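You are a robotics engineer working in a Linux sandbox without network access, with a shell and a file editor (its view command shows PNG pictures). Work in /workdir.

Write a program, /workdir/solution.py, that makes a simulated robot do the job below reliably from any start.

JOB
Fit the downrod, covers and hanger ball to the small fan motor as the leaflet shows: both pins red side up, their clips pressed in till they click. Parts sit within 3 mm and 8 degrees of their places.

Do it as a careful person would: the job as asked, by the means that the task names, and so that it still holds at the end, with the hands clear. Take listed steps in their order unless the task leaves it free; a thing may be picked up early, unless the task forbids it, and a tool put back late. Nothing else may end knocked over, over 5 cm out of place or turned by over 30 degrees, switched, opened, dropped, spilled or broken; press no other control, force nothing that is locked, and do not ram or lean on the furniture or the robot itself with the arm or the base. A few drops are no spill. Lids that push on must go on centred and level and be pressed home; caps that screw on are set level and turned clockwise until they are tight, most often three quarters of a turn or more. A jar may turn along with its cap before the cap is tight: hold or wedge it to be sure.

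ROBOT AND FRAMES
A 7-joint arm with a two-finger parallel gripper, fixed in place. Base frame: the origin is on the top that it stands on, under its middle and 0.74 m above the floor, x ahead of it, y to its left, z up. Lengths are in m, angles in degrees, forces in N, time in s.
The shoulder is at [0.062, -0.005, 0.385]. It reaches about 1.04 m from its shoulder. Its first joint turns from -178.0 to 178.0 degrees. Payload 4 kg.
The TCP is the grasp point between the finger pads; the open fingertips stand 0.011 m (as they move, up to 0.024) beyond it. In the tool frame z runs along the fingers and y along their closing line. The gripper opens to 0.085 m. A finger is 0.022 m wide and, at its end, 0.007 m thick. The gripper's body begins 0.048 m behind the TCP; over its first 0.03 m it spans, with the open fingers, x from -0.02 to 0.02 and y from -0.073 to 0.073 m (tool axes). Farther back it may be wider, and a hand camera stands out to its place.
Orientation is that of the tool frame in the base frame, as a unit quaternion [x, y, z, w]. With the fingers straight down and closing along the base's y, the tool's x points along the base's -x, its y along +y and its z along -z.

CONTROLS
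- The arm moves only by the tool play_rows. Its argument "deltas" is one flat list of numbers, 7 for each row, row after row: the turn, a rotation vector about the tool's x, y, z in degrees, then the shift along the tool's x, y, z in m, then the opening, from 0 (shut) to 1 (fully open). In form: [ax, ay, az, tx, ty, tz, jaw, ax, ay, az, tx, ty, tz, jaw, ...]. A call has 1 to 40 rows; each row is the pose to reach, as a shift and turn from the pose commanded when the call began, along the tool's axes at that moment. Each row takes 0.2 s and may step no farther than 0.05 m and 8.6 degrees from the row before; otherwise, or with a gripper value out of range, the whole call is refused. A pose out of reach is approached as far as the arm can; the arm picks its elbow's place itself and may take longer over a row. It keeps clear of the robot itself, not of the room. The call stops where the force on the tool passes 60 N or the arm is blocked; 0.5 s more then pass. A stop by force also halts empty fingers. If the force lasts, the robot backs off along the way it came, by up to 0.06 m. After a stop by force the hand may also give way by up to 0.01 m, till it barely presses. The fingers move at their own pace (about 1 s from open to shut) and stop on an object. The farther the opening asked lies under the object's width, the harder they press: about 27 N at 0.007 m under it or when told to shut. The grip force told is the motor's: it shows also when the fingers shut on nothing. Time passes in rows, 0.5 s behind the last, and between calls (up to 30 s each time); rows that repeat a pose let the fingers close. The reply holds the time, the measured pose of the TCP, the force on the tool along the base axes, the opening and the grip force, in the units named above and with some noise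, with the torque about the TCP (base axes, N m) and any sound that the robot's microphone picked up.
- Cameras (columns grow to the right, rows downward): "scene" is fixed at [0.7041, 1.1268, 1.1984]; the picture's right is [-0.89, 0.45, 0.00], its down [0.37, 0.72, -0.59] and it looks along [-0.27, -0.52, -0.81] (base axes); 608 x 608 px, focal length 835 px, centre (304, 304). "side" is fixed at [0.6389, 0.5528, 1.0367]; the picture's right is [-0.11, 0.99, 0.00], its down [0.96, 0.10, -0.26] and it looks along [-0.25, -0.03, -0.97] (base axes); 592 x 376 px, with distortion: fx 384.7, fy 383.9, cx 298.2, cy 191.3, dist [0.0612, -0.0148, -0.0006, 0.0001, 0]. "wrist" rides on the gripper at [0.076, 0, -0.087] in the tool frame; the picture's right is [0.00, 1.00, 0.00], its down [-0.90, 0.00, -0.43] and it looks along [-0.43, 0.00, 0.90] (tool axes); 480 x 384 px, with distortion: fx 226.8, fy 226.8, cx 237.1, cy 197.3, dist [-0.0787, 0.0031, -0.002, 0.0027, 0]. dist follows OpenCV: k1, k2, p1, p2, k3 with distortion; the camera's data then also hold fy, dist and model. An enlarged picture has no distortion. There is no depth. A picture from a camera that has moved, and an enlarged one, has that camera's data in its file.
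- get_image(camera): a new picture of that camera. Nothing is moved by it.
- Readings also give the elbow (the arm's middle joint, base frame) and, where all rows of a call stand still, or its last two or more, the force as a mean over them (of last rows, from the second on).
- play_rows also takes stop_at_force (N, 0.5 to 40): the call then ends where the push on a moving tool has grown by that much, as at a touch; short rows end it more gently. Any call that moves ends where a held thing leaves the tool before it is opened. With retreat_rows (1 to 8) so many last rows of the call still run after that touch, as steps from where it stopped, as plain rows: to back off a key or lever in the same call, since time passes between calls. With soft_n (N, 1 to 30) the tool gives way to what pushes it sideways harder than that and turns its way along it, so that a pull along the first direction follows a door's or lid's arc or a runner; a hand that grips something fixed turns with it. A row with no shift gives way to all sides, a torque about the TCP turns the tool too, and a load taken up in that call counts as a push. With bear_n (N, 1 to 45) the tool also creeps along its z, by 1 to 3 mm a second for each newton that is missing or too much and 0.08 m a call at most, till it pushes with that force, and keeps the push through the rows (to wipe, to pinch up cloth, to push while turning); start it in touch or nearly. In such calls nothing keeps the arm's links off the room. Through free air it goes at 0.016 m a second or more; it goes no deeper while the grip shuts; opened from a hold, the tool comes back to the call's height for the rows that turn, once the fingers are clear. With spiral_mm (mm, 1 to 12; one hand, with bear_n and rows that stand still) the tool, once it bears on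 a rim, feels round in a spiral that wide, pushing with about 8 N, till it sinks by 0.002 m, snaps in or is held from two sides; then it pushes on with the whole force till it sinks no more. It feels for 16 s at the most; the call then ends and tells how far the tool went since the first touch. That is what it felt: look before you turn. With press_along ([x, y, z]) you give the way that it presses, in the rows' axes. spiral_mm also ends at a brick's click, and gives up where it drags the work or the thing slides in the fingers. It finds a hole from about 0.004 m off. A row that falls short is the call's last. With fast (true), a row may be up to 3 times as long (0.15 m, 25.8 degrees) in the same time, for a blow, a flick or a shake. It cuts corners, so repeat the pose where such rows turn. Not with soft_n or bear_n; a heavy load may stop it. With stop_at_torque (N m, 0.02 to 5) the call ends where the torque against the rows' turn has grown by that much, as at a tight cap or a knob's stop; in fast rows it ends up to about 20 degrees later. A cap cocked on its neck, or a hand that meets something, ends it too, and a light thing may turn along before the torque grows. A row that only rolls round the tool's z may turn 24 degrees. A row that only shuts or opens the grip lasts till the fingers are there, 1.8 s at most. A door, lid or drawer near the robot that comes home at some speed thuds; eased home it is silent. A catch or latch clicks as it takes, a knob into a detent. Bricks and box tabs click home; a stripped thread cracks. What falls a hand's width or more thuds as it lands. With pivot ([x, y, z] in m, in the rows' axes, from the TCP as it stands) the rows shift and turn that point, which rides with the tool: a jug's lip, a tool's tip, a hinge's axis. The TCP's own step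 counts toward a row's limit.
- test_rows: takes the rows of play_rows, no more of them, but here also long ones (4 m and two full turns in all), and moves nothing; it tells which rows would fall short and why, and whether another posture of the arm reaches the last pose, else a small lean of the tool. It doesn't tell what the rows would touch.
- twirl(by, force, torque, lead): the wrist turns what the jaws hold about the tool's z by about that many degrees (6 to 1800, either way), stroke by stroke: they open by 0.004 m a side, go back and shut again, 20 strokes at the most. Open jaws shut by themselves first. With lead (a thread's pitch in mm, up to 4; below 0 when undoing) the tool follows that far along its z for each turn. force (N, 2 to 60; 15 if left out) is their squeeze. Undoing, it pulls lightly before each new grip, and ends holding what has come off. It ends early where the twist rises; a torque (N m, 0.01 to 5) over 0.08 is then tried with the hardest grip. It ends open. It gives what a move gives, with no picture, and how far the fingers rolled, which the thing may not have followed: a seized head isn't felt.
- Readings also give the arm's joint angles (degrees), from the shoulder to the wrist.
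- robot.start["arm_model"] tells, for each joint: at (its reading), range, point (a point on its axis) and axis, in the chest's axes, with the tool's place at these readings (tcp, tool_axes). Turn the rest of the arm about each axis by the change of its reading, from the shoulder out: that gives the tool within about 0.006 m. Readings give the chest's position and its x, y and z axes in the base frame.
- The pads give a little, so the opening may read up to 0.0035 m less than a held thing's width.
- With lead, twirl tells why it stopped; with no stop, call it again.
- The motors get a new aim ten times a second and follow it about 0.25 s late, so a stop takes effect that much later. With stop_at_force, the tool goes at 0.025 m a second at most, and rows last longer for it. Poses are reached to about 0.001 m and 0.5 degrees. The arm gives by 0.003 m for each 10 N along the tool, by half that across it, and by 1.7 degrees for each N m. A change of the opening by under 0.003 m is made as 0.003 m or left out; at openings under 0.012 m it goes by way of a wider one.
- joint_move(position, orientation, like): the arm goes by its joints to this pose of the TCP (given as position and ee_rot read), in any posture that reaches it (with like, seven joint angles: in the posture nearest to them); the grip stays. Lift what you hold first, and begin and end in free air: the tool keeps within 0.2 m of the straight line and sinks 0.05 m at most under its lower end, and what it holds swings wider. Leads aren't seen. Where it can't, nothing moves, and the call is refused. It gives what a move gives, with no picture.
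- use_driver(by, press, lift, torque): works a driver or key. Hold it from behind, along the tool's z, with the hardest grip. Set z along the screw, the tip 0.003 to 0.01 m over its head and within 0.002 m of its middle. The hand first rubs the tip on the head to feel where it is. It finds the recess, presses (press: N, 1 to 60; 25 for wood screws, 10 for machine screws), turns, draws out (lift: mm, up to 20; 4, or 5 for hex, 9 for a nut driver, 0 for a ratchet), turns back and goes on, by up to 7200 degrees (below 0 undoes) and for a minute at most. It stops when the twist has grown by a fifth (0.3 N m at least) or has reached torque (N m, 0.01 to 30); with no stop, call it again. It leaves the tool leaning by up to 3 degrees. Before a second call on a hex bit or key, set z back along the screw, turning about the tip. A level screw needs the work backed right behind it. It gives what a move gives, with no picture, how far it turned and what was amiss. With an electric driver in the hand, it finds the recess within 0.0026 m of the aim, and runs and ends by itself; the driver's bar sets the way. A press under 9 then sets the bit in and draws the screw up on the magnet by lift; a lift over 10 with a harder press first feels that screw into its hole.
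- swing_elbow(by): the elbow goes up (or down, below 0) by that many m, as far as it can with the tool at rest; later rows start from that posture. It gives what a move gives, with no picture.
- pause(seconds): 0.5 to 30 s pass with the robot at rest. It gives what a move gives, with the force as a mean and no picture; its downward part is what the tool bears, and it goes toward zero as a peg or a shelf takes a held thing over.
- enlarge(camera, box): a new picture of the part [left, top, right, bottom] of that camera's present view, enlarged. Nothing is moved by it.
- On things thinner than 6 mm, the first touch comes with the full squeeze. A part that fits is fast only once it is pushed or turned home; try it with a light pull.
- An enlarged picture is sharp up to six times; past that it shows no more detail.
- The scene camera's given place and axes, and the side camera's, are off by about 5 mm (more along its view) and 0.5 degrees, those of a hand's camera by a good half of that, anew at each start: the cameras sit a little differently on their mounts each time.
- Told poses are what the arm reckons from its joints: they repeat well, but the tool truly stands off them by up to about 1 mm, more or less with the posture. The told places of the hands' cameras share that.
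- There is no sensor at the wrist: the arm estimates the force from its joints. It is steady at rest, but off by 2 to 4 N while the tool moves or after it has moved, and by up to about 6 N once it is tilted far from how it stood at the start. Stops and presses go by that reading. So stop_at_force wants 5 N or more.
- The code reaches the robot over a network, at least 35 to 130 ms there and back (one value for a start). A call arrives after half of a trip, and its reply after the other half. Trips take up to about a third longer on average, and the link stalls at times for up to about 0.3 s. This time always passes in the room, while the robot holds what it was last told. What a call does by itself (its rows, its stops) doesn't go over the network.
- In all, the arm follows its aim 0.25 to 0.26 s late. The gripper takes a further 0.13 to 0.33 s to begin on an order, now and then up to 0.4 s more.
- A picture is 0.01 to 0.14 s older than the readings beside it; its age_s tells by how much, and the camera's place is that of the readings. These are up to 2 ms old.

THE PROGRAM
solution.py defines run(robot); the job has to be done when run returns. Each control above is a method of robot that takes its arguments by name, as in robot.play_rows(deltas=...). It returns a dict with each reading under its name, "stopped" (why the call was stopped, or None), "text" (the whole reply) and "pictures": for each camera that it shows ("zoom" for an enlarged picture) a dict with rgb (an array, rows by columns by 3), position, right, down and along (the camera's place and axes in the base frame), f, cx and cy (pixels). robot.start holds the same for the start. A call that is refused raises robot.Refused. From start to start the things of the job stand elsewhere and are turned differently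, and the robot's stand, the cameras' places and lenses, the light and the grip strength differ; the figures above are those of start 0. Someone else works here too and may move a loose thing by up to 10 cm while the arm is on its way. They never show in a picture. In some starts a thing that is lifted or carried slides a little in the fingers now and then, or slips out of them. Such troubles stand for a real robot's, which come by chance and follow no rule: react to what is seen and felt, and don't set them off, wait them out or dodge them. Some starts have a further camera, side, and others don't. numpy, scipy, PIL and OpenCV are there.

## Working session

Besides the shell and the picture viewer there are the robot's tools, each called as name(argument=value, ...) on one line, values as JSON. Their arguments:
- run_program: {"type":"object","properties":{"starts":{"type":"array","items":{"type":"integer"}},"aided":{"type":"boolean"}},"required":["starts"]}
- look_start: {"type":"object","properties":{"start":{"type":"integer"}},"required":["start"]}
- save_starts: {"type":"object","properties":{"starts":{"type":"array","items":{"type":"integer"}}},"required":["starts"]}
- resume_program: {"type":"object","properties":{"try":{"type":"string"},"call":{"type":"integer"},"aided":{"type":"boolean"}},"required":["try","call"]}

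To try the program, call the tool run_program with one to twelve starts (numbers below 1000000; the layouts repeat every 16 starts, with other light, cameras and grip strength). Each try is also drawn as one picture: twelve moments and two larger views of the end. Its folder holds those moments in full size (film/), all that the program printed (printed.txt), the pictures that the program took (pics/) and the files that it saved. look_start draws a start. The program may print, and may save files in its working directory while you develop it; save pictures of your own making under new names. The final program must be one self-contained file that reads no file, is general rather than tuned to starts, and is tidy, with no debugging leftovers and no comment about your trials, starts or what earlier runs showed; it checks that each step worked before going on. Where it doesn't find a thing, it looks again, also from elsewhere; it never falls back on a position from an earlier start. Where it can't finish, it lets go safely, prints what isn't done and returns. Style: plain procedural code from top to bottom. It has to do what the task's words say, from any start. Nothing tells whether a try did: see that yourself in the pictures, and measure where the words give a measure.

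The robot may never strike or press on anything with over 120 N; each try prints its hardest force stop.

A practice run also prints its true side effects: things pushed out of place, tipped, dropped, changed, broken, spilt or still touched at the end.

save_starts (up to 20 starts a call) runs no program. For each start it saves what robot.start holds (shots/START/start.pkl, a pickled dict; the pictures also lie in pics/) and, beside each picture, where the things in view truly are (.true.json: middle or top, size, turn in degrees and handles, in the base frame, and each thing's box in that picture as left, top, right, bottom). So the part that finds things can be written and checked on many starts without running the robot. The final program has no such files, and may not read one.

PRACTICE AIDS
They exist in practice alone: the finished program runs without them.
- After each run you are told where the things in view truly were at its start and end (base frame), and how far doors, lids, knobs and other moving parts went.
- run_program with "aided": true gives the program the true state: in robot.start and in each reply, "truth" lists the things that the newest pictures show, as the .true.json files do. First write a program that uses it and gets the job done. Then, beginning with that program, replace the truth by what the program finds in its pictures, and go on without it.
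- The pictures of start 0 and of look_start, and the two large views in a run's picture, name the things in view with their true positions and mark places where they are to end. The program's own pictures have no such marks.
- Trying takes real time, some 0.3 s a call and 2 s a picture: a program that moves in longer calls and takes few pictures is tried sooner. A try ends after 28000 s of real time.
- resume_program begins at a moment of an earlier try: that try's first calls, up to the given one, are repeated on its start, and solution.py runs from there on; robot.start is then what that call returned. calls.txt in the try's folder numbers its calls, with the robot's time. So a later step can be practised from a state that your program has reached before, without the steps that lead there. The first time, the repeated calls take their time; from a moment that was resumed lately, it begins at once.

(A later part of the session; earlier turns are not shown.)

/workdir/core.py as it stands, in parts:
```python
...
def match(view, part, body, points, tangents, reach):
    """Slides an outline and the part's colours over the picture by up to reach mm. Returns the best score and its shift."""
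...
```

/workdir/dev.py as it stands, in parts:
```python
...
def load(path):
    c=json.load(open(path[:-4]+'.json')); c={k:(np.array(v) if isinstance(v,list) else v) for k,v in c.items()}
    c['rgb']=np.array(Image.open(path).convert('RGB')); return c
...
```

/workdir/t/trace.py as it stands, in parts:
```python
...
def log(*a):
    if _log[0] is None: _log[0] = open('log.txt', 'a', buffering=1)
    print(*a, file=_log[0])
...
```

```bash
cd /workdir && cat > t/lowroll.py <<'EOF'
# the true tilt of the lower pin through an aided run, from the truth stored with the views
import pickle,sys,glob,re,numpy as np
for run in sys.argv[1:]:
    phase={}; cur=''
    for l in open(f'runs/{run}/log.txt'):
        if l.startswith('>>') or l.startswith('DONE'): cur=l.strip()[:28]
        m=re.match(r'\s+view (\d+)',l)
        if m: phase[int(m[1])]=cur
    last=None; out=[]
    for n in sorted(phase):
        tr=pickle.load(open(f'runs/{run}/view{n:03d}.pkl','rb'))['truth'] or []
        for t in tr:
            if t['name']=='cross pin' and abs(t['centre'][2]-.107)<.002:
                if last is None or abs(t['tilt']-last)>=2: out.append('v%d[%s]:%d'%(n,phase[n],t['tilt'])); last=t['tilt']
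    print(run,*out[-14:],sep='\n   ' if len(sys.argv)<4 else ' ')
EOF
python3 -m t.lowroll 025_start184 025_start181; python3 -m t.lowroll 025_start176 025_start182 025_start185 025_start186 025_start187
```

```text
025_start184
   v80[>> bring_in lower pin]:3
   v84[>> bring_in lower pin]:1
   v135[>> let_go lower clip]:4
   v143[>> press_down lower clip 4 4]:0
   v185[>> pick canopy]:40
   v221[>> slide_home ball]:46
   v225[>> slide_home ball]:48
   v261[>> slide_home upper pin]:50
   v265[>> slide_home upper pin]:52
   v269[>> slide_home upper pin]:57
   v273[>> slide_home upper pin]:62
   v302[>> let_go upper clip]:76
025_start181
   v69[>> bring_in lower pin]:2
   v97[>> let_go lower pin]:0
   v122[>> press_down lower clip 9.6]:4
   v124[>> press_down lower clip 9.6]:1
   v126[>> let_go lower clip]:7
   v134[>> roll_upright lower pin]:0
   v180[>> pick canopy]:20
   v256[>> lift upper pin]:22
   v296[>> slide_home upper pin]:24
   v302[>> slide_home upper pin]:30
   v314[>> slide_home upper pin]:32
   v318[>> let_go upper pin]:34
   v341[>> press_down upper clip 8.3]:32
   v343[>> let_go upper clip]:50
025_start176 v57[>> bring_in lower pin]:0 v83[>> let_go lower pin]:2 v99[>> let_go lower pin]:0 v289[>> press_down upper clip 4 4]:3 v299[>> slide_home upper pin]:1
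025_start182 v65[>> bring_in lower pin]:1 v95[>> let_go lower pin]:30 v103[>> roll_upright lower pin]:3 v109[>> let_go lower pin]:0 v130[>> find_hole lower clip]:5 v132[>> press_down lower clip 9.3]:3 v134[>> let_go lower clip]:1 v172[>> pick canopy]:8 v217[>> slide_home ball]:5 v255[>> slide_home upper pin]:0 v269[>> slide_home upper pin]:3 v273[>> let_go upper pin]:0
025_start185 v62[>> bring_in lower pin]:1 v123[>> press_down lower clip 9.0]:5 v125[>> press_down lower clip 9.0]:1 v149[>> slide_home cover]:5 v194[>> slide_home canopy]:3 v249[>> slide_home upper pin]:1
025_start186 v60[>> bring_in lower pin]:0 v84[>> let_go lower pin]:2 v100[>> let_go lower pin]:0 v123[>> press_down lower clip 9.8]:4 v125[>> let_go lower clip]:0
025_start187 v65[>> bring_in lower pin]:1
```

```bash
cd /workdir && ls && wc -l src/*.py
```

```text
__pycache__
build.sh
core.py
dev.py
e1.py
edit.py
lg.py
lib0.py
mont.py
ov.py
pics
resume.txt
runs
shots
sl.sh
solution.py
src
src_015
src_016
src_017
src_019
src_v1
src_v2
start0
stress.json
sv.py
t
tab.py
v
   105 src/a_head.py
   136 src/b_shapes.py
    88 src/b_shapes2.py
   283 src/c_vision.py
   395 src/d_arm.py
   262 src/e_plan.py
    93 src/f_kit.py
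   245 src/g_find.py
   725 src/h_fit.py
  2332 total
```

```bash
cd /workdir && cat src/h_fit.py | sed -n 1,420p
```

```text
# ---------------------------------------------------------------- places on the motor

# In the leaflet's order: what each part goes on, and its seat in that part's frame.
SEATS = {"rod": ("motor", (0, 0, 91)), "lower pin": ("motor", (SLEEVE, 0, LOWER_HOLE)),
         "lower clip": ("lower pin", (-PIN_HOLE, 0, -9.8)), "cover": ("rod", (0, 0, -9)), "ring": ("cover", (0, 0, 62)),
         "canopy": ("cover", (0, 0, 72)), "ball": ("rod", (0, 0, 104)), "upper pin": ("ball", (SLEEVE, 0, BALL_HOLE)),
         "upper clip": ("upper pin", (-PIN_HOLE, 0, -9.8))}
# How far from its seat a part is halted to be lined up, and from where on it has entered its way there.
HALTS = dict(rod=(62, 46, 40, 35), pin=(58, 51, 48.5, 46), clip=(24, 21, 18, 15.3), cover=(185, 168, 163, 112),
             ring=(120, 104, 36, 30), canopy=(110, 94, 24, 19), ball=(72, 60, 55, 51))
ENTRY = dict(rod=32, pin=42, clip=12, cover=160, ring=99, canopy=89, ball=48)
# The point of a part to look at while it is fitted, and how much round it.
FOCUS = dict(rod=((0, 0, 10), 110), pin=((-30, 0, 0), 90), clip=((0, 3, 12), 55), cover=((0, 0, 45), 150),
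             ring=((0, 0, 0), 100), canopy=((0, 0, 20), 150), ball=((0, 0, 15), 100))
# How far a fitted part may have shifted since it was last seen.
PLAY = dict(rod=(0.2, 0.2, 0.2, 0.6, 0.6, 1), pin=(0.8, 0.3, 0.3, 2.5, 0.6, 0.6), clip=(1, 1, 1.5, 3, 3, 4),
            cover=(0.6, 0.6, 0.5, 0.6, 0.6, 1), ring=(0.6, 0.6, 1, 1, 1, 1), canopy=(0.8, 0.8, 1, 1, 1, 1),
            ball=(0.8, 0.8, 0.4, 0.7, 0.7, 1.5))
IN_THE_FINGERS = np.array([1.5, 0.4, 1.5, 1.5, 3, 1.5])


def way_out(name):
    """The direction, in the part's frame, from which it is pushed to its seat."""
    return X if kind(name) == "pin" else Z


def seat_of(name, short=0.0):
    """Where a part is to end, or so far short of that. A clip stands upright in its pin's hole, however the pin has rolled."""
    host, place = SEATS[name]
    T = things[host]["T"]
    if kind(name) == "clip":
        hole, upright = [-PIN_HOLE, 0, 0], seat_of(host)
        T = shift(carry(T, hole) - carry(upright, hole)) @ upright
    return T @ shift(place + short * way_out(name))


def off_seat(name):
    return inverse(seat_of(name)) @ pose_of(name)


def misfit(name):
    """How far a part is short of its seat, how far beside the way to it, and by how much it is turned."""
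    D = off_seat(name)
    short = float(D[:3, 3] @ way_out(name))
    angle = angle_between(D[:3, 2], Z) if things[name]["shape"].get("plain") else apart(D, np.eye(4))[1]
    return short, float(np.linalg.norm(D[:3, 3] - short * way_out(name))), angle


def roll_of(name):
    """How far a pin or a clip is turned about the pin's axis."""
    return heading(off_seat(name)[1:3, 1])


def yaw_of(name):
    """How far a part is turned about the vertical."""
    return heading(off_seat(name)[:3, 0])


def is_seated(name):
    short, beside, angle = misfit(name)
    return np.hypot(short, beside) < 2.5 and angle < (4 if name in ("rod", "ball") else 6)


def is_entered(name):
    """Whether the part is so far on its way that it can only be moved along it."""
    short, beside, _ = misfit(name)
    return -10 < short < ENTRY[kind(name)] and beside < 12


def stands_in_pin(name):
    short, beside, angle = misfit(name)
    return not things[name]["held"] and not things[name].get("lost") and abs(short) < 4 and beside < 4 and angle < 25


def stands_askew(name):
    """Whether a clip is out of line with its pin, and it is still worth trying to square it."""
    return kind(name) == "clip" and abs(yaw_of(name)) > 5 and things[name].get("squared", 0) < 3


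def is_done(name):
    thing = things[name]
    return not thing["held"] and not thing.get("lost") and ("clicked" in thing if kind(name) == "clip" else is_seated(name))


# ---------------------------------------------------------------- watching the part at hand

def hosts_of(name):
    """The fitted parts to measure along with this one, each allowed its play, and the motor if it is near."""
    host = SEATS[name][0]
    free = [n for n in (host, "ball" if name == "upper clip" else "rod") if n not in ("motor", name)]
    for n in free:
        doubt(things[n], PLAY[kind(n)])
    return list(dict.fromkeys(free)), ["motor"] if name in ("rod", "lower pin", "lower clip", "cover") else []


def doubt_grip(body, way, spread):
    return doubt(body, spread, inverse(body["T"]) @ shift(way["pinch"]))


def slid_guesses(name):
    """Ways in which the held part may have slid down or swung between the pads, or been squared up by them."""
    thing = things[name]
    pinch, down, starts = thing["way"]["pinch"], unit(-tool_now()[2, :3] * [1, 0, 1]), [thing["T"]]
    if kind(name) == "pin":
        face = max((side * thing["T"][:3, k] for k in (1, 2) for side in (1, -1)), key=lambda normal: normal[1])
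        starts = [turned_about(thing["T"], pinch, aligning(face, Y))] + starts * (angle_between(face, Y) > 4)
    poses = [shift(length * down) @ turned_about(T, pinch, turn(Y, angle))
             for T, angle, length in product(starts, range(-36, 37, 9), (0, 5, 10, 15))]
    return [doubt_grip(dict(T=T, shape=thing["shape"], held=True), thing["way"], 2 * IN_THE_FINGERS) for T in poses]


def finds_it_slid(name):
    """Looks whether the held part sits quite differently from what was thought, and if so takes note of that."""
    thing = things[name]
    views = both_cameras(middle_of(name), frame_size(thing["shape"]) + 30)
    before = best_fit(views, [thing], [thing], bystanders(), (0,))[0]
    quality, _, body = likeliest(views, name, slid_guesses(name))
    if quality < max(SEEN, before + 0.04):
        return False
    thing.update(T=body["T"], anchor=body["T"], quality=0.0)
    return True


def sees_load(name, free=(), fixed=(), wider=0.0):
    """Measures how the held part sits in the fingers, together with the given things. Returns whether it is seen.

    The wrist camera alone tells little of a part's place between the pads: it only corrects what both cameras saw last."""
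    thing, (point, size) = things[name], FOCUS[kind(name)]
    for again in (True, False):
        views = both_cameras(carry(pose_of(name), point), size + wider)
        wrist, scene = (share_in_sight(view, name) for view in views)
        if wrist + scene < 0.2:
            return True
        slack = 1.0 if scene > 0.2 else 0.1 if kind(name) == "clip" else 0.4
        thing["T"] = thing["T" if scene > 0.2 else "anchor"]
        doubt_grip(thing, thing["way"], IN_THE_FINGERS * [slack, 1, slack, 1, slack, 1])
        quality = observe(views, [name, *free], fixed)
        if quality > max(0.7, thing["quality"] - 0.07) or not (again and finds_it_slid(name)):
            break
    thing.update(quality=quality, anchor=thing["T" if scene > 0.2 else "anchor"])
    return quality > SEEN


def look_at_load(name, wider=0.0):
    """Measures the held part against what it is to go on."""
    if not sees_load(name, *hosts_of(name), wider):
        raise Trouble(f"the {name} is not seen in the fingers")


def has_slid(name):
    """Whether the part sits in the fingers too differently from the grip that was planned."""
    way = things[name]["way"]
    distance, angle = apart(*(T @ shift(way["pinch"]) for T in (way["T"], inverse(things[name]["T"]))))
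    return distance > 3 or angle > 6


def follow_motor():
    """Measures whether the motor has slid on the board, by the lowest part that shows, and moves all on it along."""
    stack = ["motor"] + [n for n in SEATS if is_entered(n) and not things[n]["held"] and not things[n].get("lost")]
    lead, height = ("ball", 220) if "ball" in stack else ("rod", 215) if "cover" in stack else ("motor", 105)
    before = doubt_resting(things[lead], [2, 2, 0.02, 0.01, 0.01, 0.7])["T"]
    observe(both_cameras(carry(things["motor"]["T"], height * Z), 90), [lead])
    slid = things[lead]["T"] @ inverse(before)
    for name in stack:
        things[name]["T"] = slid @ (before if name == lead else things[name]["T"])


def sees_in_place(name):
    """Measures a part that rests on the motor against what it rests on. Returns whether it is seen."""
    thing, spread = things[name], 3 * np.array(PLAY[kind(name)])
    views = both_cameras(middle_of(name), frame_size(thing["shape"]) + 25)
    if kind(name) == "clip":   # however it is turned, its straight leg passes for a clip seen edge-on
        quality, _, body = likeliest(views, name, [doubt(dict(thing, T=thing["T"] @ turn(Z, a)), spread) for a in range(-45, 46, 15)])
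        if quality > 0.06 + best_fit(views, [doubt(thing, spread)], [thing], bystanders(), (0,))[0]:
            thing["T"] = body["T"]
    free, fixed = hosts_of(name)
    doubt(thing, spread)
    thing["quality"] = observe(views, [name, *free], fixed)
    return thing["quality"] > SEEN


def look_at_resting(name):
    thing = things[name]
    if is_entered(name):
        sees_in_place(name)
    else:
        tilt = 4 if kind(name) == "pin" else 2
        doubt_resting(thing, [1, 1, 0.7, 2, 2, 2] if kind(name) == "clip" else [2, 2, 1, tilt, tilt, 3])
        thing["quality"] = observe(both_cameras(middle_of(name), frame_size(thing["shape"])), [name])
    if thing["quality"] < SEEN:
        thing["lost"] = True
        raise Trouble(f"the {name} is not seen where it was")


def inspect_pin(name):
    """Looks down on a pin in its hole for how far it is in and where its red face points."""
    thing, seat = things[name], seat_of(name)
    head = carry(thing["T"], 5.5 * X)
    look_from(head, heading(seat[:3, 0]), 0, 200)
    follow_motor()
    guesses = [doubt(dict(T=seat_of(name, short) @ turn(X, roll), shape=thing["shape"], held=False), [3, 0.5, 0.5, 8, 1, 1])
               for roll in range(0, 360, 15) for short in {0, 6 * round(misfit(name)[0] / 6), 6}]
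    quality, _, body = likeliest(both_cameras(middle_of(name), 110), name, guesses)
    thing.update(T=body["T"], lost=quality < SEEN)


def look_at_fitted(name):
    """Measures a part that has been let go on the motor, if need be from other sides; if it is not there, it is lost."""
    thing, short = things[name], misfit(name)[0]
    sunk = shift(-short * seat_of(name)[:3, 2]) @ thing["T"]
    guesses = [thing["T"]] if kind(name) in ("pin", "clip") or short < 1 else [sunk, thing["T"]]
    for azimuth in (None, 0, 90, -90):
        if azimuth is not None:
            look_from(middle_of(name), outward(middle_of(name)) + azimuth, -5, 260)
        for thing["T"] in guesses:
            thing["lost"] = not sees_in_place(name)
            if not thing["lost"]:
                return


# ---------------------------------------------------------------- taking and laying down

def steer(name, pose, **how):
    """Moves the held part from where it is seen to be to the pose."""
    return glide(pose @ inverse(pose_of(name)) @ rig["aim"], **how)


def withdraw(distance=50.0):
    """Takes the open hand away by the clearest of a few straight ways."""
    back, closing = -rig["aim"][:3, 2], rig["aim"][:3, 1]

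    def room(way):
        poses = [shift(way * h) @ tool_now() for h in (3, 7, 12, 20, 30, distance)]
        return sum(min(hand_room(T, rig["width"], ["table"]), 4) for T in poses) - 100 * (not in_reach(poses[-1], 3))

    inward = unit((rig["arm"]["points"][0] - rig["aim"][:3, 3]) * [1, 1, 0])
    ways = [Z, back, unit(back + Z), unit(back + 0.5 * inward), unit(Z + 0.5 * inward), unit(back - 0.5 * back[2] * Z)]
    way = max(ways, key=room)
    glide(shift(10 * unit(way - closing * (way @ closing))) @ rig["aim"], shift(way * distance) @ rig["aim"], pace=8)


def let_go(name):
    """Opens the fingers, for a clip no wider than the rod beside it allows, and takes the hand away."""
    thing = things[name]
    thing.update(T=pose_of(name), held=False)
    for opening in (5.5, 6.5, 8) if kind(name) == "clip" else (thing["way"]["opening"],):
        if rig["width"] < thing["gripped"] + 2:
            set_jaws(opening)
    withdraw()


def as_gripped(name):
    """The pose in which a part is to be taken. A clip that leans in its block is set square, or it would jam there."""
    T = things[name]["T"]
    if kind(name) != "clip" or T[2, 2] < 0.95 or is_entered(name):
        return T
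    across = kit()[:3, 0] * np.sign(kit()[:3, 0] @ T[:3, 0])
    return turned_about(T, carry(T, [0, 2.4, 5]), aligning(T[:3, 0], across))


def pick(name, way):
    """Comes down on the part and takes it. Returns False if it turns out not to lie as the grip needs it."""
    thing = things[name]
    if kind(name) == "clip":
        look_from(middle_of(name), heading(-thing["T"][:3, 0]), 25, 190)
        look_at_resting(name)
    set_jaws(way["opening"])
    travel(above(thing["T"] @ way["T"], 45))
    for height in (15, 0):
        look_at_resting(name)
        if np.isinf(cost_of_taking(name, way, as_gripped(name), -0.8)):
            return False
        onto = as_gripped(name) @ way["T"]
        if glide(above(onto, height) @ inverse(tool_now()) @ rig["aim"], pace=3 if height else 1.5, stop_at_force=8):
            raise Trouble(f"the hand met something on its way to the {name}")
    in_hand = shift((inverse(tool_now()) @ onto)[:3, 3] * [1, 0, 1]) @ inverse(way["T"])
    set_jaws(max(0.0, way["width"] - 8))
    if rig["width"] > way["width"] + 1:
        glide(rig["aim"], dwell=3)
    if not max(0.5, way["width"] - 4) < rig["width"] < way["width"] + 2.5:
        set_jaws(way["opening"])
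        thing["lost"] = True
        raise Trouble(f"the fingers did not close on the {name}")
    thing.update(T=in_hand, anchor=in_hand, held=True, way=way, gripped=rig["width"])
    return True


def lift(name):
    """Lifts the part that was just taken; one that sticks is left where it is."""
    start = rig["aim"]
    if glide(shift(0, 0, 14) @ start, pace=2.5, stop_at_force=9 if kind(name) == "clip" else 20):
        glide(start, pace=2, stop_at_force=9)
        let_go(name)
        raise Trouble(f"the {name} sticks")
    glide(shift(0, 0, 30) @ start, raised(start, 45), pace=5)
    if not sees_load(name):
        raise Trouble(f"the {name} is not seen in the fingers")


def sidesteps(name, step):
    """Small steps to the sides of a part's way in, first across the edges of the cross holes."""
    first = Z if kind(name) == "pin" else X
    return [step * k * side for k in (1, 2, 3) for side in (first, -first, Y, -Y)]


def lay_down(name, place):
    """Sets the held part down by feel, then looks how it has come to rest."""
    travel(shift(0, 0, 45) @ place @ inverse(things[name]["T"]))
    for height in (28, 14) if kind(name) in ("rod", "clip") else (6,):
        sees_load(name)
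        steer(name, shift(0, 0, height) @ place, pace=4, stop_at_force=6)
    for aside in [0 * X] + sidesteps(name, 0.5):
        steer(name, shift(0, 0, -0.5) @ place @ shift(aside), pace=1.2, stop_at_force=6)
        if kind(name) != "clip" or pose_of(name)[2, 3] < place[2, 3] + 4:
            break
        steer(name, shift(0, 0, 13) @ place @ shift(aside), pace=2)
    let_go(name)
    if kind(name) != "clip":
        look_from(middle_of(name), outward(middle_of(name)), -10, 260)
        if not recognise(name, things[name]["T"], fallen=True):
            things[name]["lost"] = True


def put_aside(name):
    """Lays the held part down on an open spot: upright if the grip allows that, else as it hangs."""
    part, way = kind(name), present_grip(name)
    for gap, rest in product((0, 12), (rests(part)[0], grounded(part, pose_of(name)))):
        for poses in places(name, rest) if clears_floor(part, shift(0, 0, gap) @ rest, way) else []:
            for _, place in cheapest(poses, lambda T: cost_of_taking(name, way, shift(0, 0, gap) @ T, -0.8), 18):
                return lay_down(name, shift(0, 0, gap) @ place)
    raise Impasse(f"there is no place to put the {name} down")


def goals_for(name, first, last=0.0):
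    """The ways through which the part may go, from so far short of its seat to so far.

    A symmetric part may go in with a spin; a pin that lies rolled in its hole may be left with some of that roll."""
    options = [(0, 0, 0)]
    if things[name]["shape"].get("plain"):
        options = [(0, spin, 0) for spin in range(0, 360, 15)]
    elif name in ("rod", "ball"):
        options = [(abs(wrapped(spin - yaw_of(name))), spin, 0) for spin in (0, 180)]
    elif kind(name) == "pin" and is_entered(name):
        options += [(5 * abs(roll), 0, roll) for roll in range(-150, 151, 15) if abs(roll) < abs(roll_of(name)) - 20]
    stops = [last, *[-2] * (kind(name) == "clip"), *np.linspace(last, first, int((first - last) / 45) + 2)[1:]]
    return [dict(cost=cost, spin=spin, roll=roll, short=last,
                 poses=[seat_of(name, short) @ turn(Z, spin) @ turn(X, roll) for short in stops]) for cost, spin, roll in options]


def aimed(name, way, goal):
    """The grip together with where it is to leave the part. A symmetric part's turn is counted from that goal."""
    thing, spin = things[name], turn(Z, goal["spin"])
    thing["T"] = thing["T"] @ inverse(spin)
    return dict(way, T=spin @ way["T"], short=goal["short"], roll=goal["roll"])


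def exchange(name):
    """Names the other end of the rod its top, or gives the name of the first pin or clip to the second."""
    if name == "rod":
        things[name]["T"] = things[name]["T"] @ shift(0, 0, ROD_LENGTH) @ turn(Y, 180)
    else:
        twin = name.replace("lower", "upper")
        things[name], things[twin] = things[twin], things[name]


def choose_plan(name):
    """A grip, then either the goal to push the part to or the place to lay it down for a better grip.

    As a last resort there is neither: the part is just to be taken out of its corner."""
    if is_entered(name):
        rolled = kind(name) == "pin" and abs(roll_of(name)) > 5
        return plan_taking(name, goals_for(name, max(misfit(name)[0], 0)), False, rolling_grips() if rolled else ())
    choice = not things[name]["held"] and name in ("rod", "lower pin", "lower clip")
    for last, relay in product((0, 14) if kind(name) == "pin" else (0,), (False, True)):
        for _ in range(1 + choice):
            if plan := plan_taking(name, goals_for(name, HALTS[kind(name)][0], last), relay):
                return plan
            if choice:
                exchange(name)
    if not things[name]["held"]:
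        for _, way in cheapest(grips(kind(name)), lambda way: cost_of_taking(name, way, things[name]["T"]), 12):
            return way, None, None
    return None


def follow_plan(name, way, goal, place):
    """Takes the part as planned, and lays it down again if that is the plan. Returns whether it is held ready to be fitted."""
    entered = is_entered(name)
    if goal:
        way = aimed(name, way, goal)
    if held():
        things[name].update(way=way, anchor=things[name]["T"])
    elif not pick(name, way):
        return False
    elif not entered:
        lift(name)
    if has_slid(name):
        return False
    if place is not None:
        lay_down(name, place)
    elif goal is None:
        put_aside(name)
    return goal is not None


def fetch(name):
    """Gets the part into a grip in which it can be fitted. Where there is none, it looks at the part anew, once."""
    looked_anew = False
    for _ in range(12):
        lost = [n for n, thing in things.items() if thing.get("lost")]
        if lost and not held():
            search(lost, [middle_of(n) for n in lost])
        plan = choose_plan(name)
        if plan is None and held():
            free_hand()
        elif plan is None and (looked_anew or is_entered(name)):
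            break
        elif plan is None:
            things[name]["lost"] = looked_anew = True
        elif follow_plan(name, *plan):
```

```bash
cd /workdir && cat src/h_fit.py | sed -n 420,730p
```

```text
        elif follow_plan(name, *plan):
            return
    raise Impasse(f"there is no way to take the {name}")


# ---------------------------------------------------------------- fitting parts

def push(name, short, force, pace=1.5):
    """Pushes the held part on till it is so far short of its seat. Returns whether it met that force first."""
    way = seat_of(name)[:3, :3] @ way_out(name)
    return glide(shift(way * (short - misfit(name)[0])) @ rig["aim"], pace=pace, stop_at_force=force)


def shows_clip(name, stations):
    """Whether the scene camera sees the clip at the first of these stations, and the hand can go through them all."""
    tools = [seat_of(name) @ shift(station) @ inverse(things[name]["T"]) for station in stations]
    points = hand_points(rig["width"])
    if not can_stand(tools[0], 4) or any(clearance(carry(T, points)) < 3 for T in steps_through(tools, 8)):
        return False
    view = dict(make_view(rig["cameras"]["scene"], "scene"), tool=tools[0], links=links(postures(tools[0], rig["joints"])[0], 14))
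    return share_in_sight(view, name) > 0.45


def stations_of(name):
    """Where the part is halted on its way in, from its seat.

    A clip is first held where both cameras see it, the ball where it doesn't hide the rod from the wrist camera."""
    halts, tool = [short * way_out(name) for short in HALTS[kind(name)]], inverse(things[name]["T"])
    if name == "ball":
        beside = halts[0] - 45 * unit(tool[:3, 0] * [1, 1, 0])
        return [beside] * can_stand(seat_of(name) @ shift(beside) @ tool, 10) + halts
    if kind(name) != "clip":
        return halts
    beside = np.array([-30.0, 0, 44])
    farther = (0, 0, 40), (-40, 0, 0), (-30, -40, 40), (-40, 0, 60), (-80, -40, 40)
    ways = [[beside]] + [[beside + step, beside] for step in farther]
    return next((way for way in ways if shows_clip(name, way)), ways[0]) + halts


def bring_in(name):
    """Carries the held part to its way in and along that till it is about to enter. Returns False if it slides on the way."""
    stations = stations_of(name)
    travel(seat_of(name) @ shift(stations[0]) @ inverse(things[name]["T"]))
    follow_motor()
    for here, onward in zip(stations, stations[1:]):
        look_at_load(name, wider=2 * np.linalg.norm(np.cross(here, way_out(name))))
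        if has_slid(name) and not is_entered(name):
            return False
        if steer(name, seat_of(name) @ shift(onward), pace=3, stop_at_force=8):
            break
    return True


def roll_by(pin, degrees):
    """Turns the hand about the pin's axis."""
    axis, angles = pose_of(pin), np.linspace(0, degrees, 2 + int(abs(degrees) / 10))[1:]
    glide(*[turned_about(rig["aim"], axis[:3, 3], turn(axis[:3, 0], a)) for a in angles], pace=1, stop_at_force=8)


def roll_upright(name):
    """Rolls the held pin in its hole till it stands as this grip is to leave it."""
    for _ in range(4):
        look_at_load(name)
        roll = roll_of(name) - things[name]["way"]["roll"]
        if abs(roll) < 3.5:
            return
        roll_by(name, -np.clip(0.9 * roll, -90, 90))


def slide_home(name):
    """Pushes the part to its seat; where it catches on an edge, eases it back and tries a little to the side.

    A pin goes in short strokes, since one that has caught pushes the motor along."""
    end, caught, tries = things[name]["way"]["short"], np.inf, 0
    length, beyond, slack, step = (8, 1.2, 2, 0.5) if kind(name) == "pin" else (200, 0.6, 3.5, 0.9)
    for _ in range(40):
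        left = misfit(name)[0]
        target = max(end - beyond, caught - length / 2 if left > caught else left - length)
        stopped = push(name, target, min(7 + tries / 2, 10))
        if kind(name) == "pin":
            follow_motor()
        look_at_load(name)
        left = misfit(name)[0]
        blocked = stopped or left > target + slack
        if left < end + slack + (3.5 if blocked else -0.8):
            return
        if blocked:
            push(name, left + (3 if stopped else 5), 15)
            if left < caught - 2:
                if kind(name) != "pin":
                    look_at_load(name)
                    steer(name, seat_of(name, misfit(name)[0]), pace=1, stop_at_force=12)
                line, tries = rig["aim"][:3, 3], 0
            if tries == len(sidesteps(name, step)):
                break
            axes = seat_of(name)[:3, :3]
            aside = ((line - rig["aim"][:3, 3]) @ axes + sidesteps(name, step)[tries]) * (1 - way_out(name))
            glide(shift(axes @ aside) @ rig["aim"], pace=1)
            caught, tries = left, tries + 1
    raise Trouble(f"the {name} does not slide home")


def find_hole(name):
    """Sinks the clip's straight leg into the pin's hole."""
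    for aside in sidesteps(name, 0.6)[:6]:
        push(name, min(misfit(name)[0], 5), 6, pace=0.8)
        look_at_load(name)
        short, beside, _ = misfit(name)
        if short < 8 and beside < 2.2:
            return
        if short < 11.5 or abs(roll_of(SEATS[name][0])) > 10:
            break
        push(name, HALTS["clip"][-2], 15)
        look_at_load(name)
        steer(name, seat_of(name, HALTS["clip"][-1]) @ shift(aside), pace=3, stop_at_force=8)
    raise Trouble(f"the {name} does not find the pin's hole")


def press_down(name, line, length, most):
    """Presses a clip in small steps, the tool going down through a point, till it is heard to snap. Returns whether it was.

    Under load the arm gives way to the side, which would twist the clip; each step makes up for that."""
    down, bias, rig["heard"] = -seat_of(name)[:3, 2], rig["force"], ""
    for _ in range(40):
        off = line - rig["tool"][:3, 3]
        if "snap" in rig["heard"] or np.linalg.norm(rig["force"] - bias) > most or -off @ down > length:
            break
        glide(shift(off + (1.2 - off @ down) * down) @ rig["aim"], pace=0.7)
    return "snap" in rig["heard"]


def to_hole(name, point):
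    """The level step that would bring a point of the clip to where it belongs, once the pin is fully home."""
    seat = seat_of(name) @ shift(-max(0.0, misfit(SEATS[name][0])[0] - 0.6), 0, 0)
    return seat[:3, :2] @ (point - carry(inverse(seat) @ pose_of(name), point))[:2]


def best_reach(name, ways):
    """The best of these ways for the empty hand to come to a clip in its pin."""
    goal, known = goals_for(name, 30)[0], {}
    for _, way in cheapest(ways, lambda way: way["cost"] + cost_of_fitting(name, way, goal, known), 8):
        return way
    raise Impasse(f"there is no way to reach the {name}")


def reach_for_clip(name, way, point, depth):
    """Brings the empty fingers down to a clip that stands in its pin, lined up on this point of it."""
    seat = seat_of(name)

    def over_clip(height):
        return shift(carry(pose_of(name), point) - carry(seat, point - height * Z)) @ seat @ way["T"]

    set_jaws(way["opening"])
    travel(over_clip(35))
    for height, pace in (14 - depth, 2), (-depth, 0.7):
        sees_in_place(name)
        glide(over_clip(height) @ inverse(tool_now()) @ rig["aim"], pace=pace, stop_at_force=5)


def press_from_above(name):
    """Presses a clip that stands in its pin home with the fingertips."""
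    look_from(middle_of(name), heading(-seat_of(name)[:3, 0]), 25, 190)
    look_at_resting(name)
    reach_for_clip(name, best_reach(name, fingertip_presses()), LOOP_TOP, 4)
    snapped = press_down(name, rig["tool"][:3, 3] + to_hole(name, LOOP_TOP), 4, 45)
    glide(shift(0, 0, 12) @ rig["tool"], pace=3)
    withdraw(40)
    if not snapped:
        raise Trouble(f"the {name} did not click")
    things[name].update(T=seat_of(name), clicked=True)
    look_at_fitted(name)


def square_up(name):
    """Shuts the fingers on the loop of a clip that has clicked but stands askew, and turns it into line."""
    thing, square, yaw = things[name], best_reach(name, loop_pinches()), yaw_of(name)
    thing["squared"] = thing.get("squared", 0) + 1
    way = best_reach(name, [dict(square, T=turn(Z, a) @ square["T"], cost=20 * abs(a - yaw), yaw=a) for a in np.linspace(yaw, 0, 6)])
    reach_for_clip(name, way, 24 * Z, 0)
    set_jaws(0)
    glide(turned_about(rig["aim"], carry(thing["T"], 24 * Z), turn(Z, -way["yaw"])), pace=1, dwell=3, stop_at_force=8)
    thing.update(T=inverse(tool_now()) @ seat_of(name), held=True, gripped=rig["width"])
    let_go(name)
    look_at_fitted(name)


def click_home(name):
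    """Presses the held clip into its pin and, if that has rolled the pin, rolls it back.

    A clip that slides up between the pads instead of clicking is left standing in the pin."""
    thing, pin = things[name], SEATS[name][0]
    find_hole(name)
    centring, down = to_hole(name, np.zeros(3)), -seat_of(name)[:3, 2]
    unloaded, line = shift(centring) @ rig["aim"], rig["tool"][:3, 3] + centring
    if press_down(name, line, misfit(name)[0] + 4.5, 32):
        thing["clicked"] = True
    glide(shift(down * ((rig["tool"][:3, 3] - line) @ down + 0.3)) @ unloaded, pace=1.5)
    off = line - rig["tool"][:3, 3]
    glide(shift(off - down * (off @ down)) @ rig["aim"], pace=0.7)
    for _ in range(3 if "clicked" in thing else 0):
        if not sees_in_place(pin) or abs(roll_of(pin)) < 3.5:
            break
        roll_by(pin, -np.clip(0.9 * roll_of(pin), -5, 5))
    thing["T"] = inverse(tool_now()) @ seat_of(name, 0 if "clicked" in thing else 1.2)


def fit_held(name):
    """Fits the part that is held, lets go and looks at it. Does nothing more if it slides on its way there."""
    if not is_entered(name):
        if not bring_in(name):
            return
    elif kind(name) == "pin":
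        roll_upright(name)
    else:
        look_at_load(name)
        steer(name, seat_of(name, misfit(name)[0] + 0.5), pace=3, stop_at_force=8)
    if kind(name) == "clip":
        click_home(name)
    else:
        slide_home(name)
    let_go(name)
    look_at_fitted(name)


def back_off(name):
    """Gets the hand away from the work. A part that would stay where it is on its way in is left there."""
    if not held():
        return withdraw()
    short, beside, _ = misfit(name)
    if is_entered(name) and dict(clip="clicked" in things[name], pin=short < 22).get(kind(name), True):
        let_go(name)
    elif beside < 12 and short < HALTS[kind(name)][0]:
        push(name, HALTS[kind(name)][0], 15)


def free_hand():
    """Lets go of what is held, if anything: where it is, or else on the board."""
    if held():
        back_off(held())
    if held():
        put_aside(held())


def recover(name):
    """After trouble, backs off and looks at what may have been upset. A clip is kept in the fingers."""
    back_off(name)
    if held() and kind(name) != "clip":
        put_aside(name)
    elif not held() and is_entered(name):
        look_at_fitted(name)
    if kind(name) == "clip":
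        inspect_pin(SEATS[name][0])


def fit_part(name):
    """Fetches the part, fits it and checks it, and for a clip its pin too; tries anew when something goes wrong."""
    pin, troubled = name.replace("clip", "pin"), False
    for _ in range(12):
        try:
            if troubled:
                recover(name)
            troubled = False
            if pin != name and not is_done(pin):
                free_hand()
                fit_part(pin)
            if is_done(name):
                if not stands_askew(name):
                    return
                square_up(name)
            elif pin != name and stands_in_pin(name):
                press_from_above(name)
            else:
                fetch(name)
                fit_held(name)
        except Impasse:
            raise
        except Trouble as trouble:
            print(f"Trying again: {trouble}.")
            troubled = True
    raise Impasse(f"the {name} could not be fitted")


def survey():
    """Finds the kit, measures the cameras on it and finds the parts."""
    find_kit()
    calibrate()
    over(230, -50)
    calibrate_scene_camera()
    for name in ("lower clip", "upper clip"):
        things[name] = estimate(holder_poses(name)[0], PLAY["clip"], SHAPES["clip"])
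    search(["cover", "canopy", "rod", "ball", "ring", "lower pin", "upper pin"])


def run(robot):
    set_up(robot)
    left = list(SEATS)
    try:
        survey()
        while left:
            fit_part(left[0])
            left.pop(0)
    except (Trouble, robot.Refused) as trouble:
        print(f"Stopped: {trouble}. Not fitted: {', '.join(left)}.")
    with suppress(Trouble, robot.Refused):
        free_hand()
        glide(raised(rig["aim"], 60), stop_at_force=15)
```

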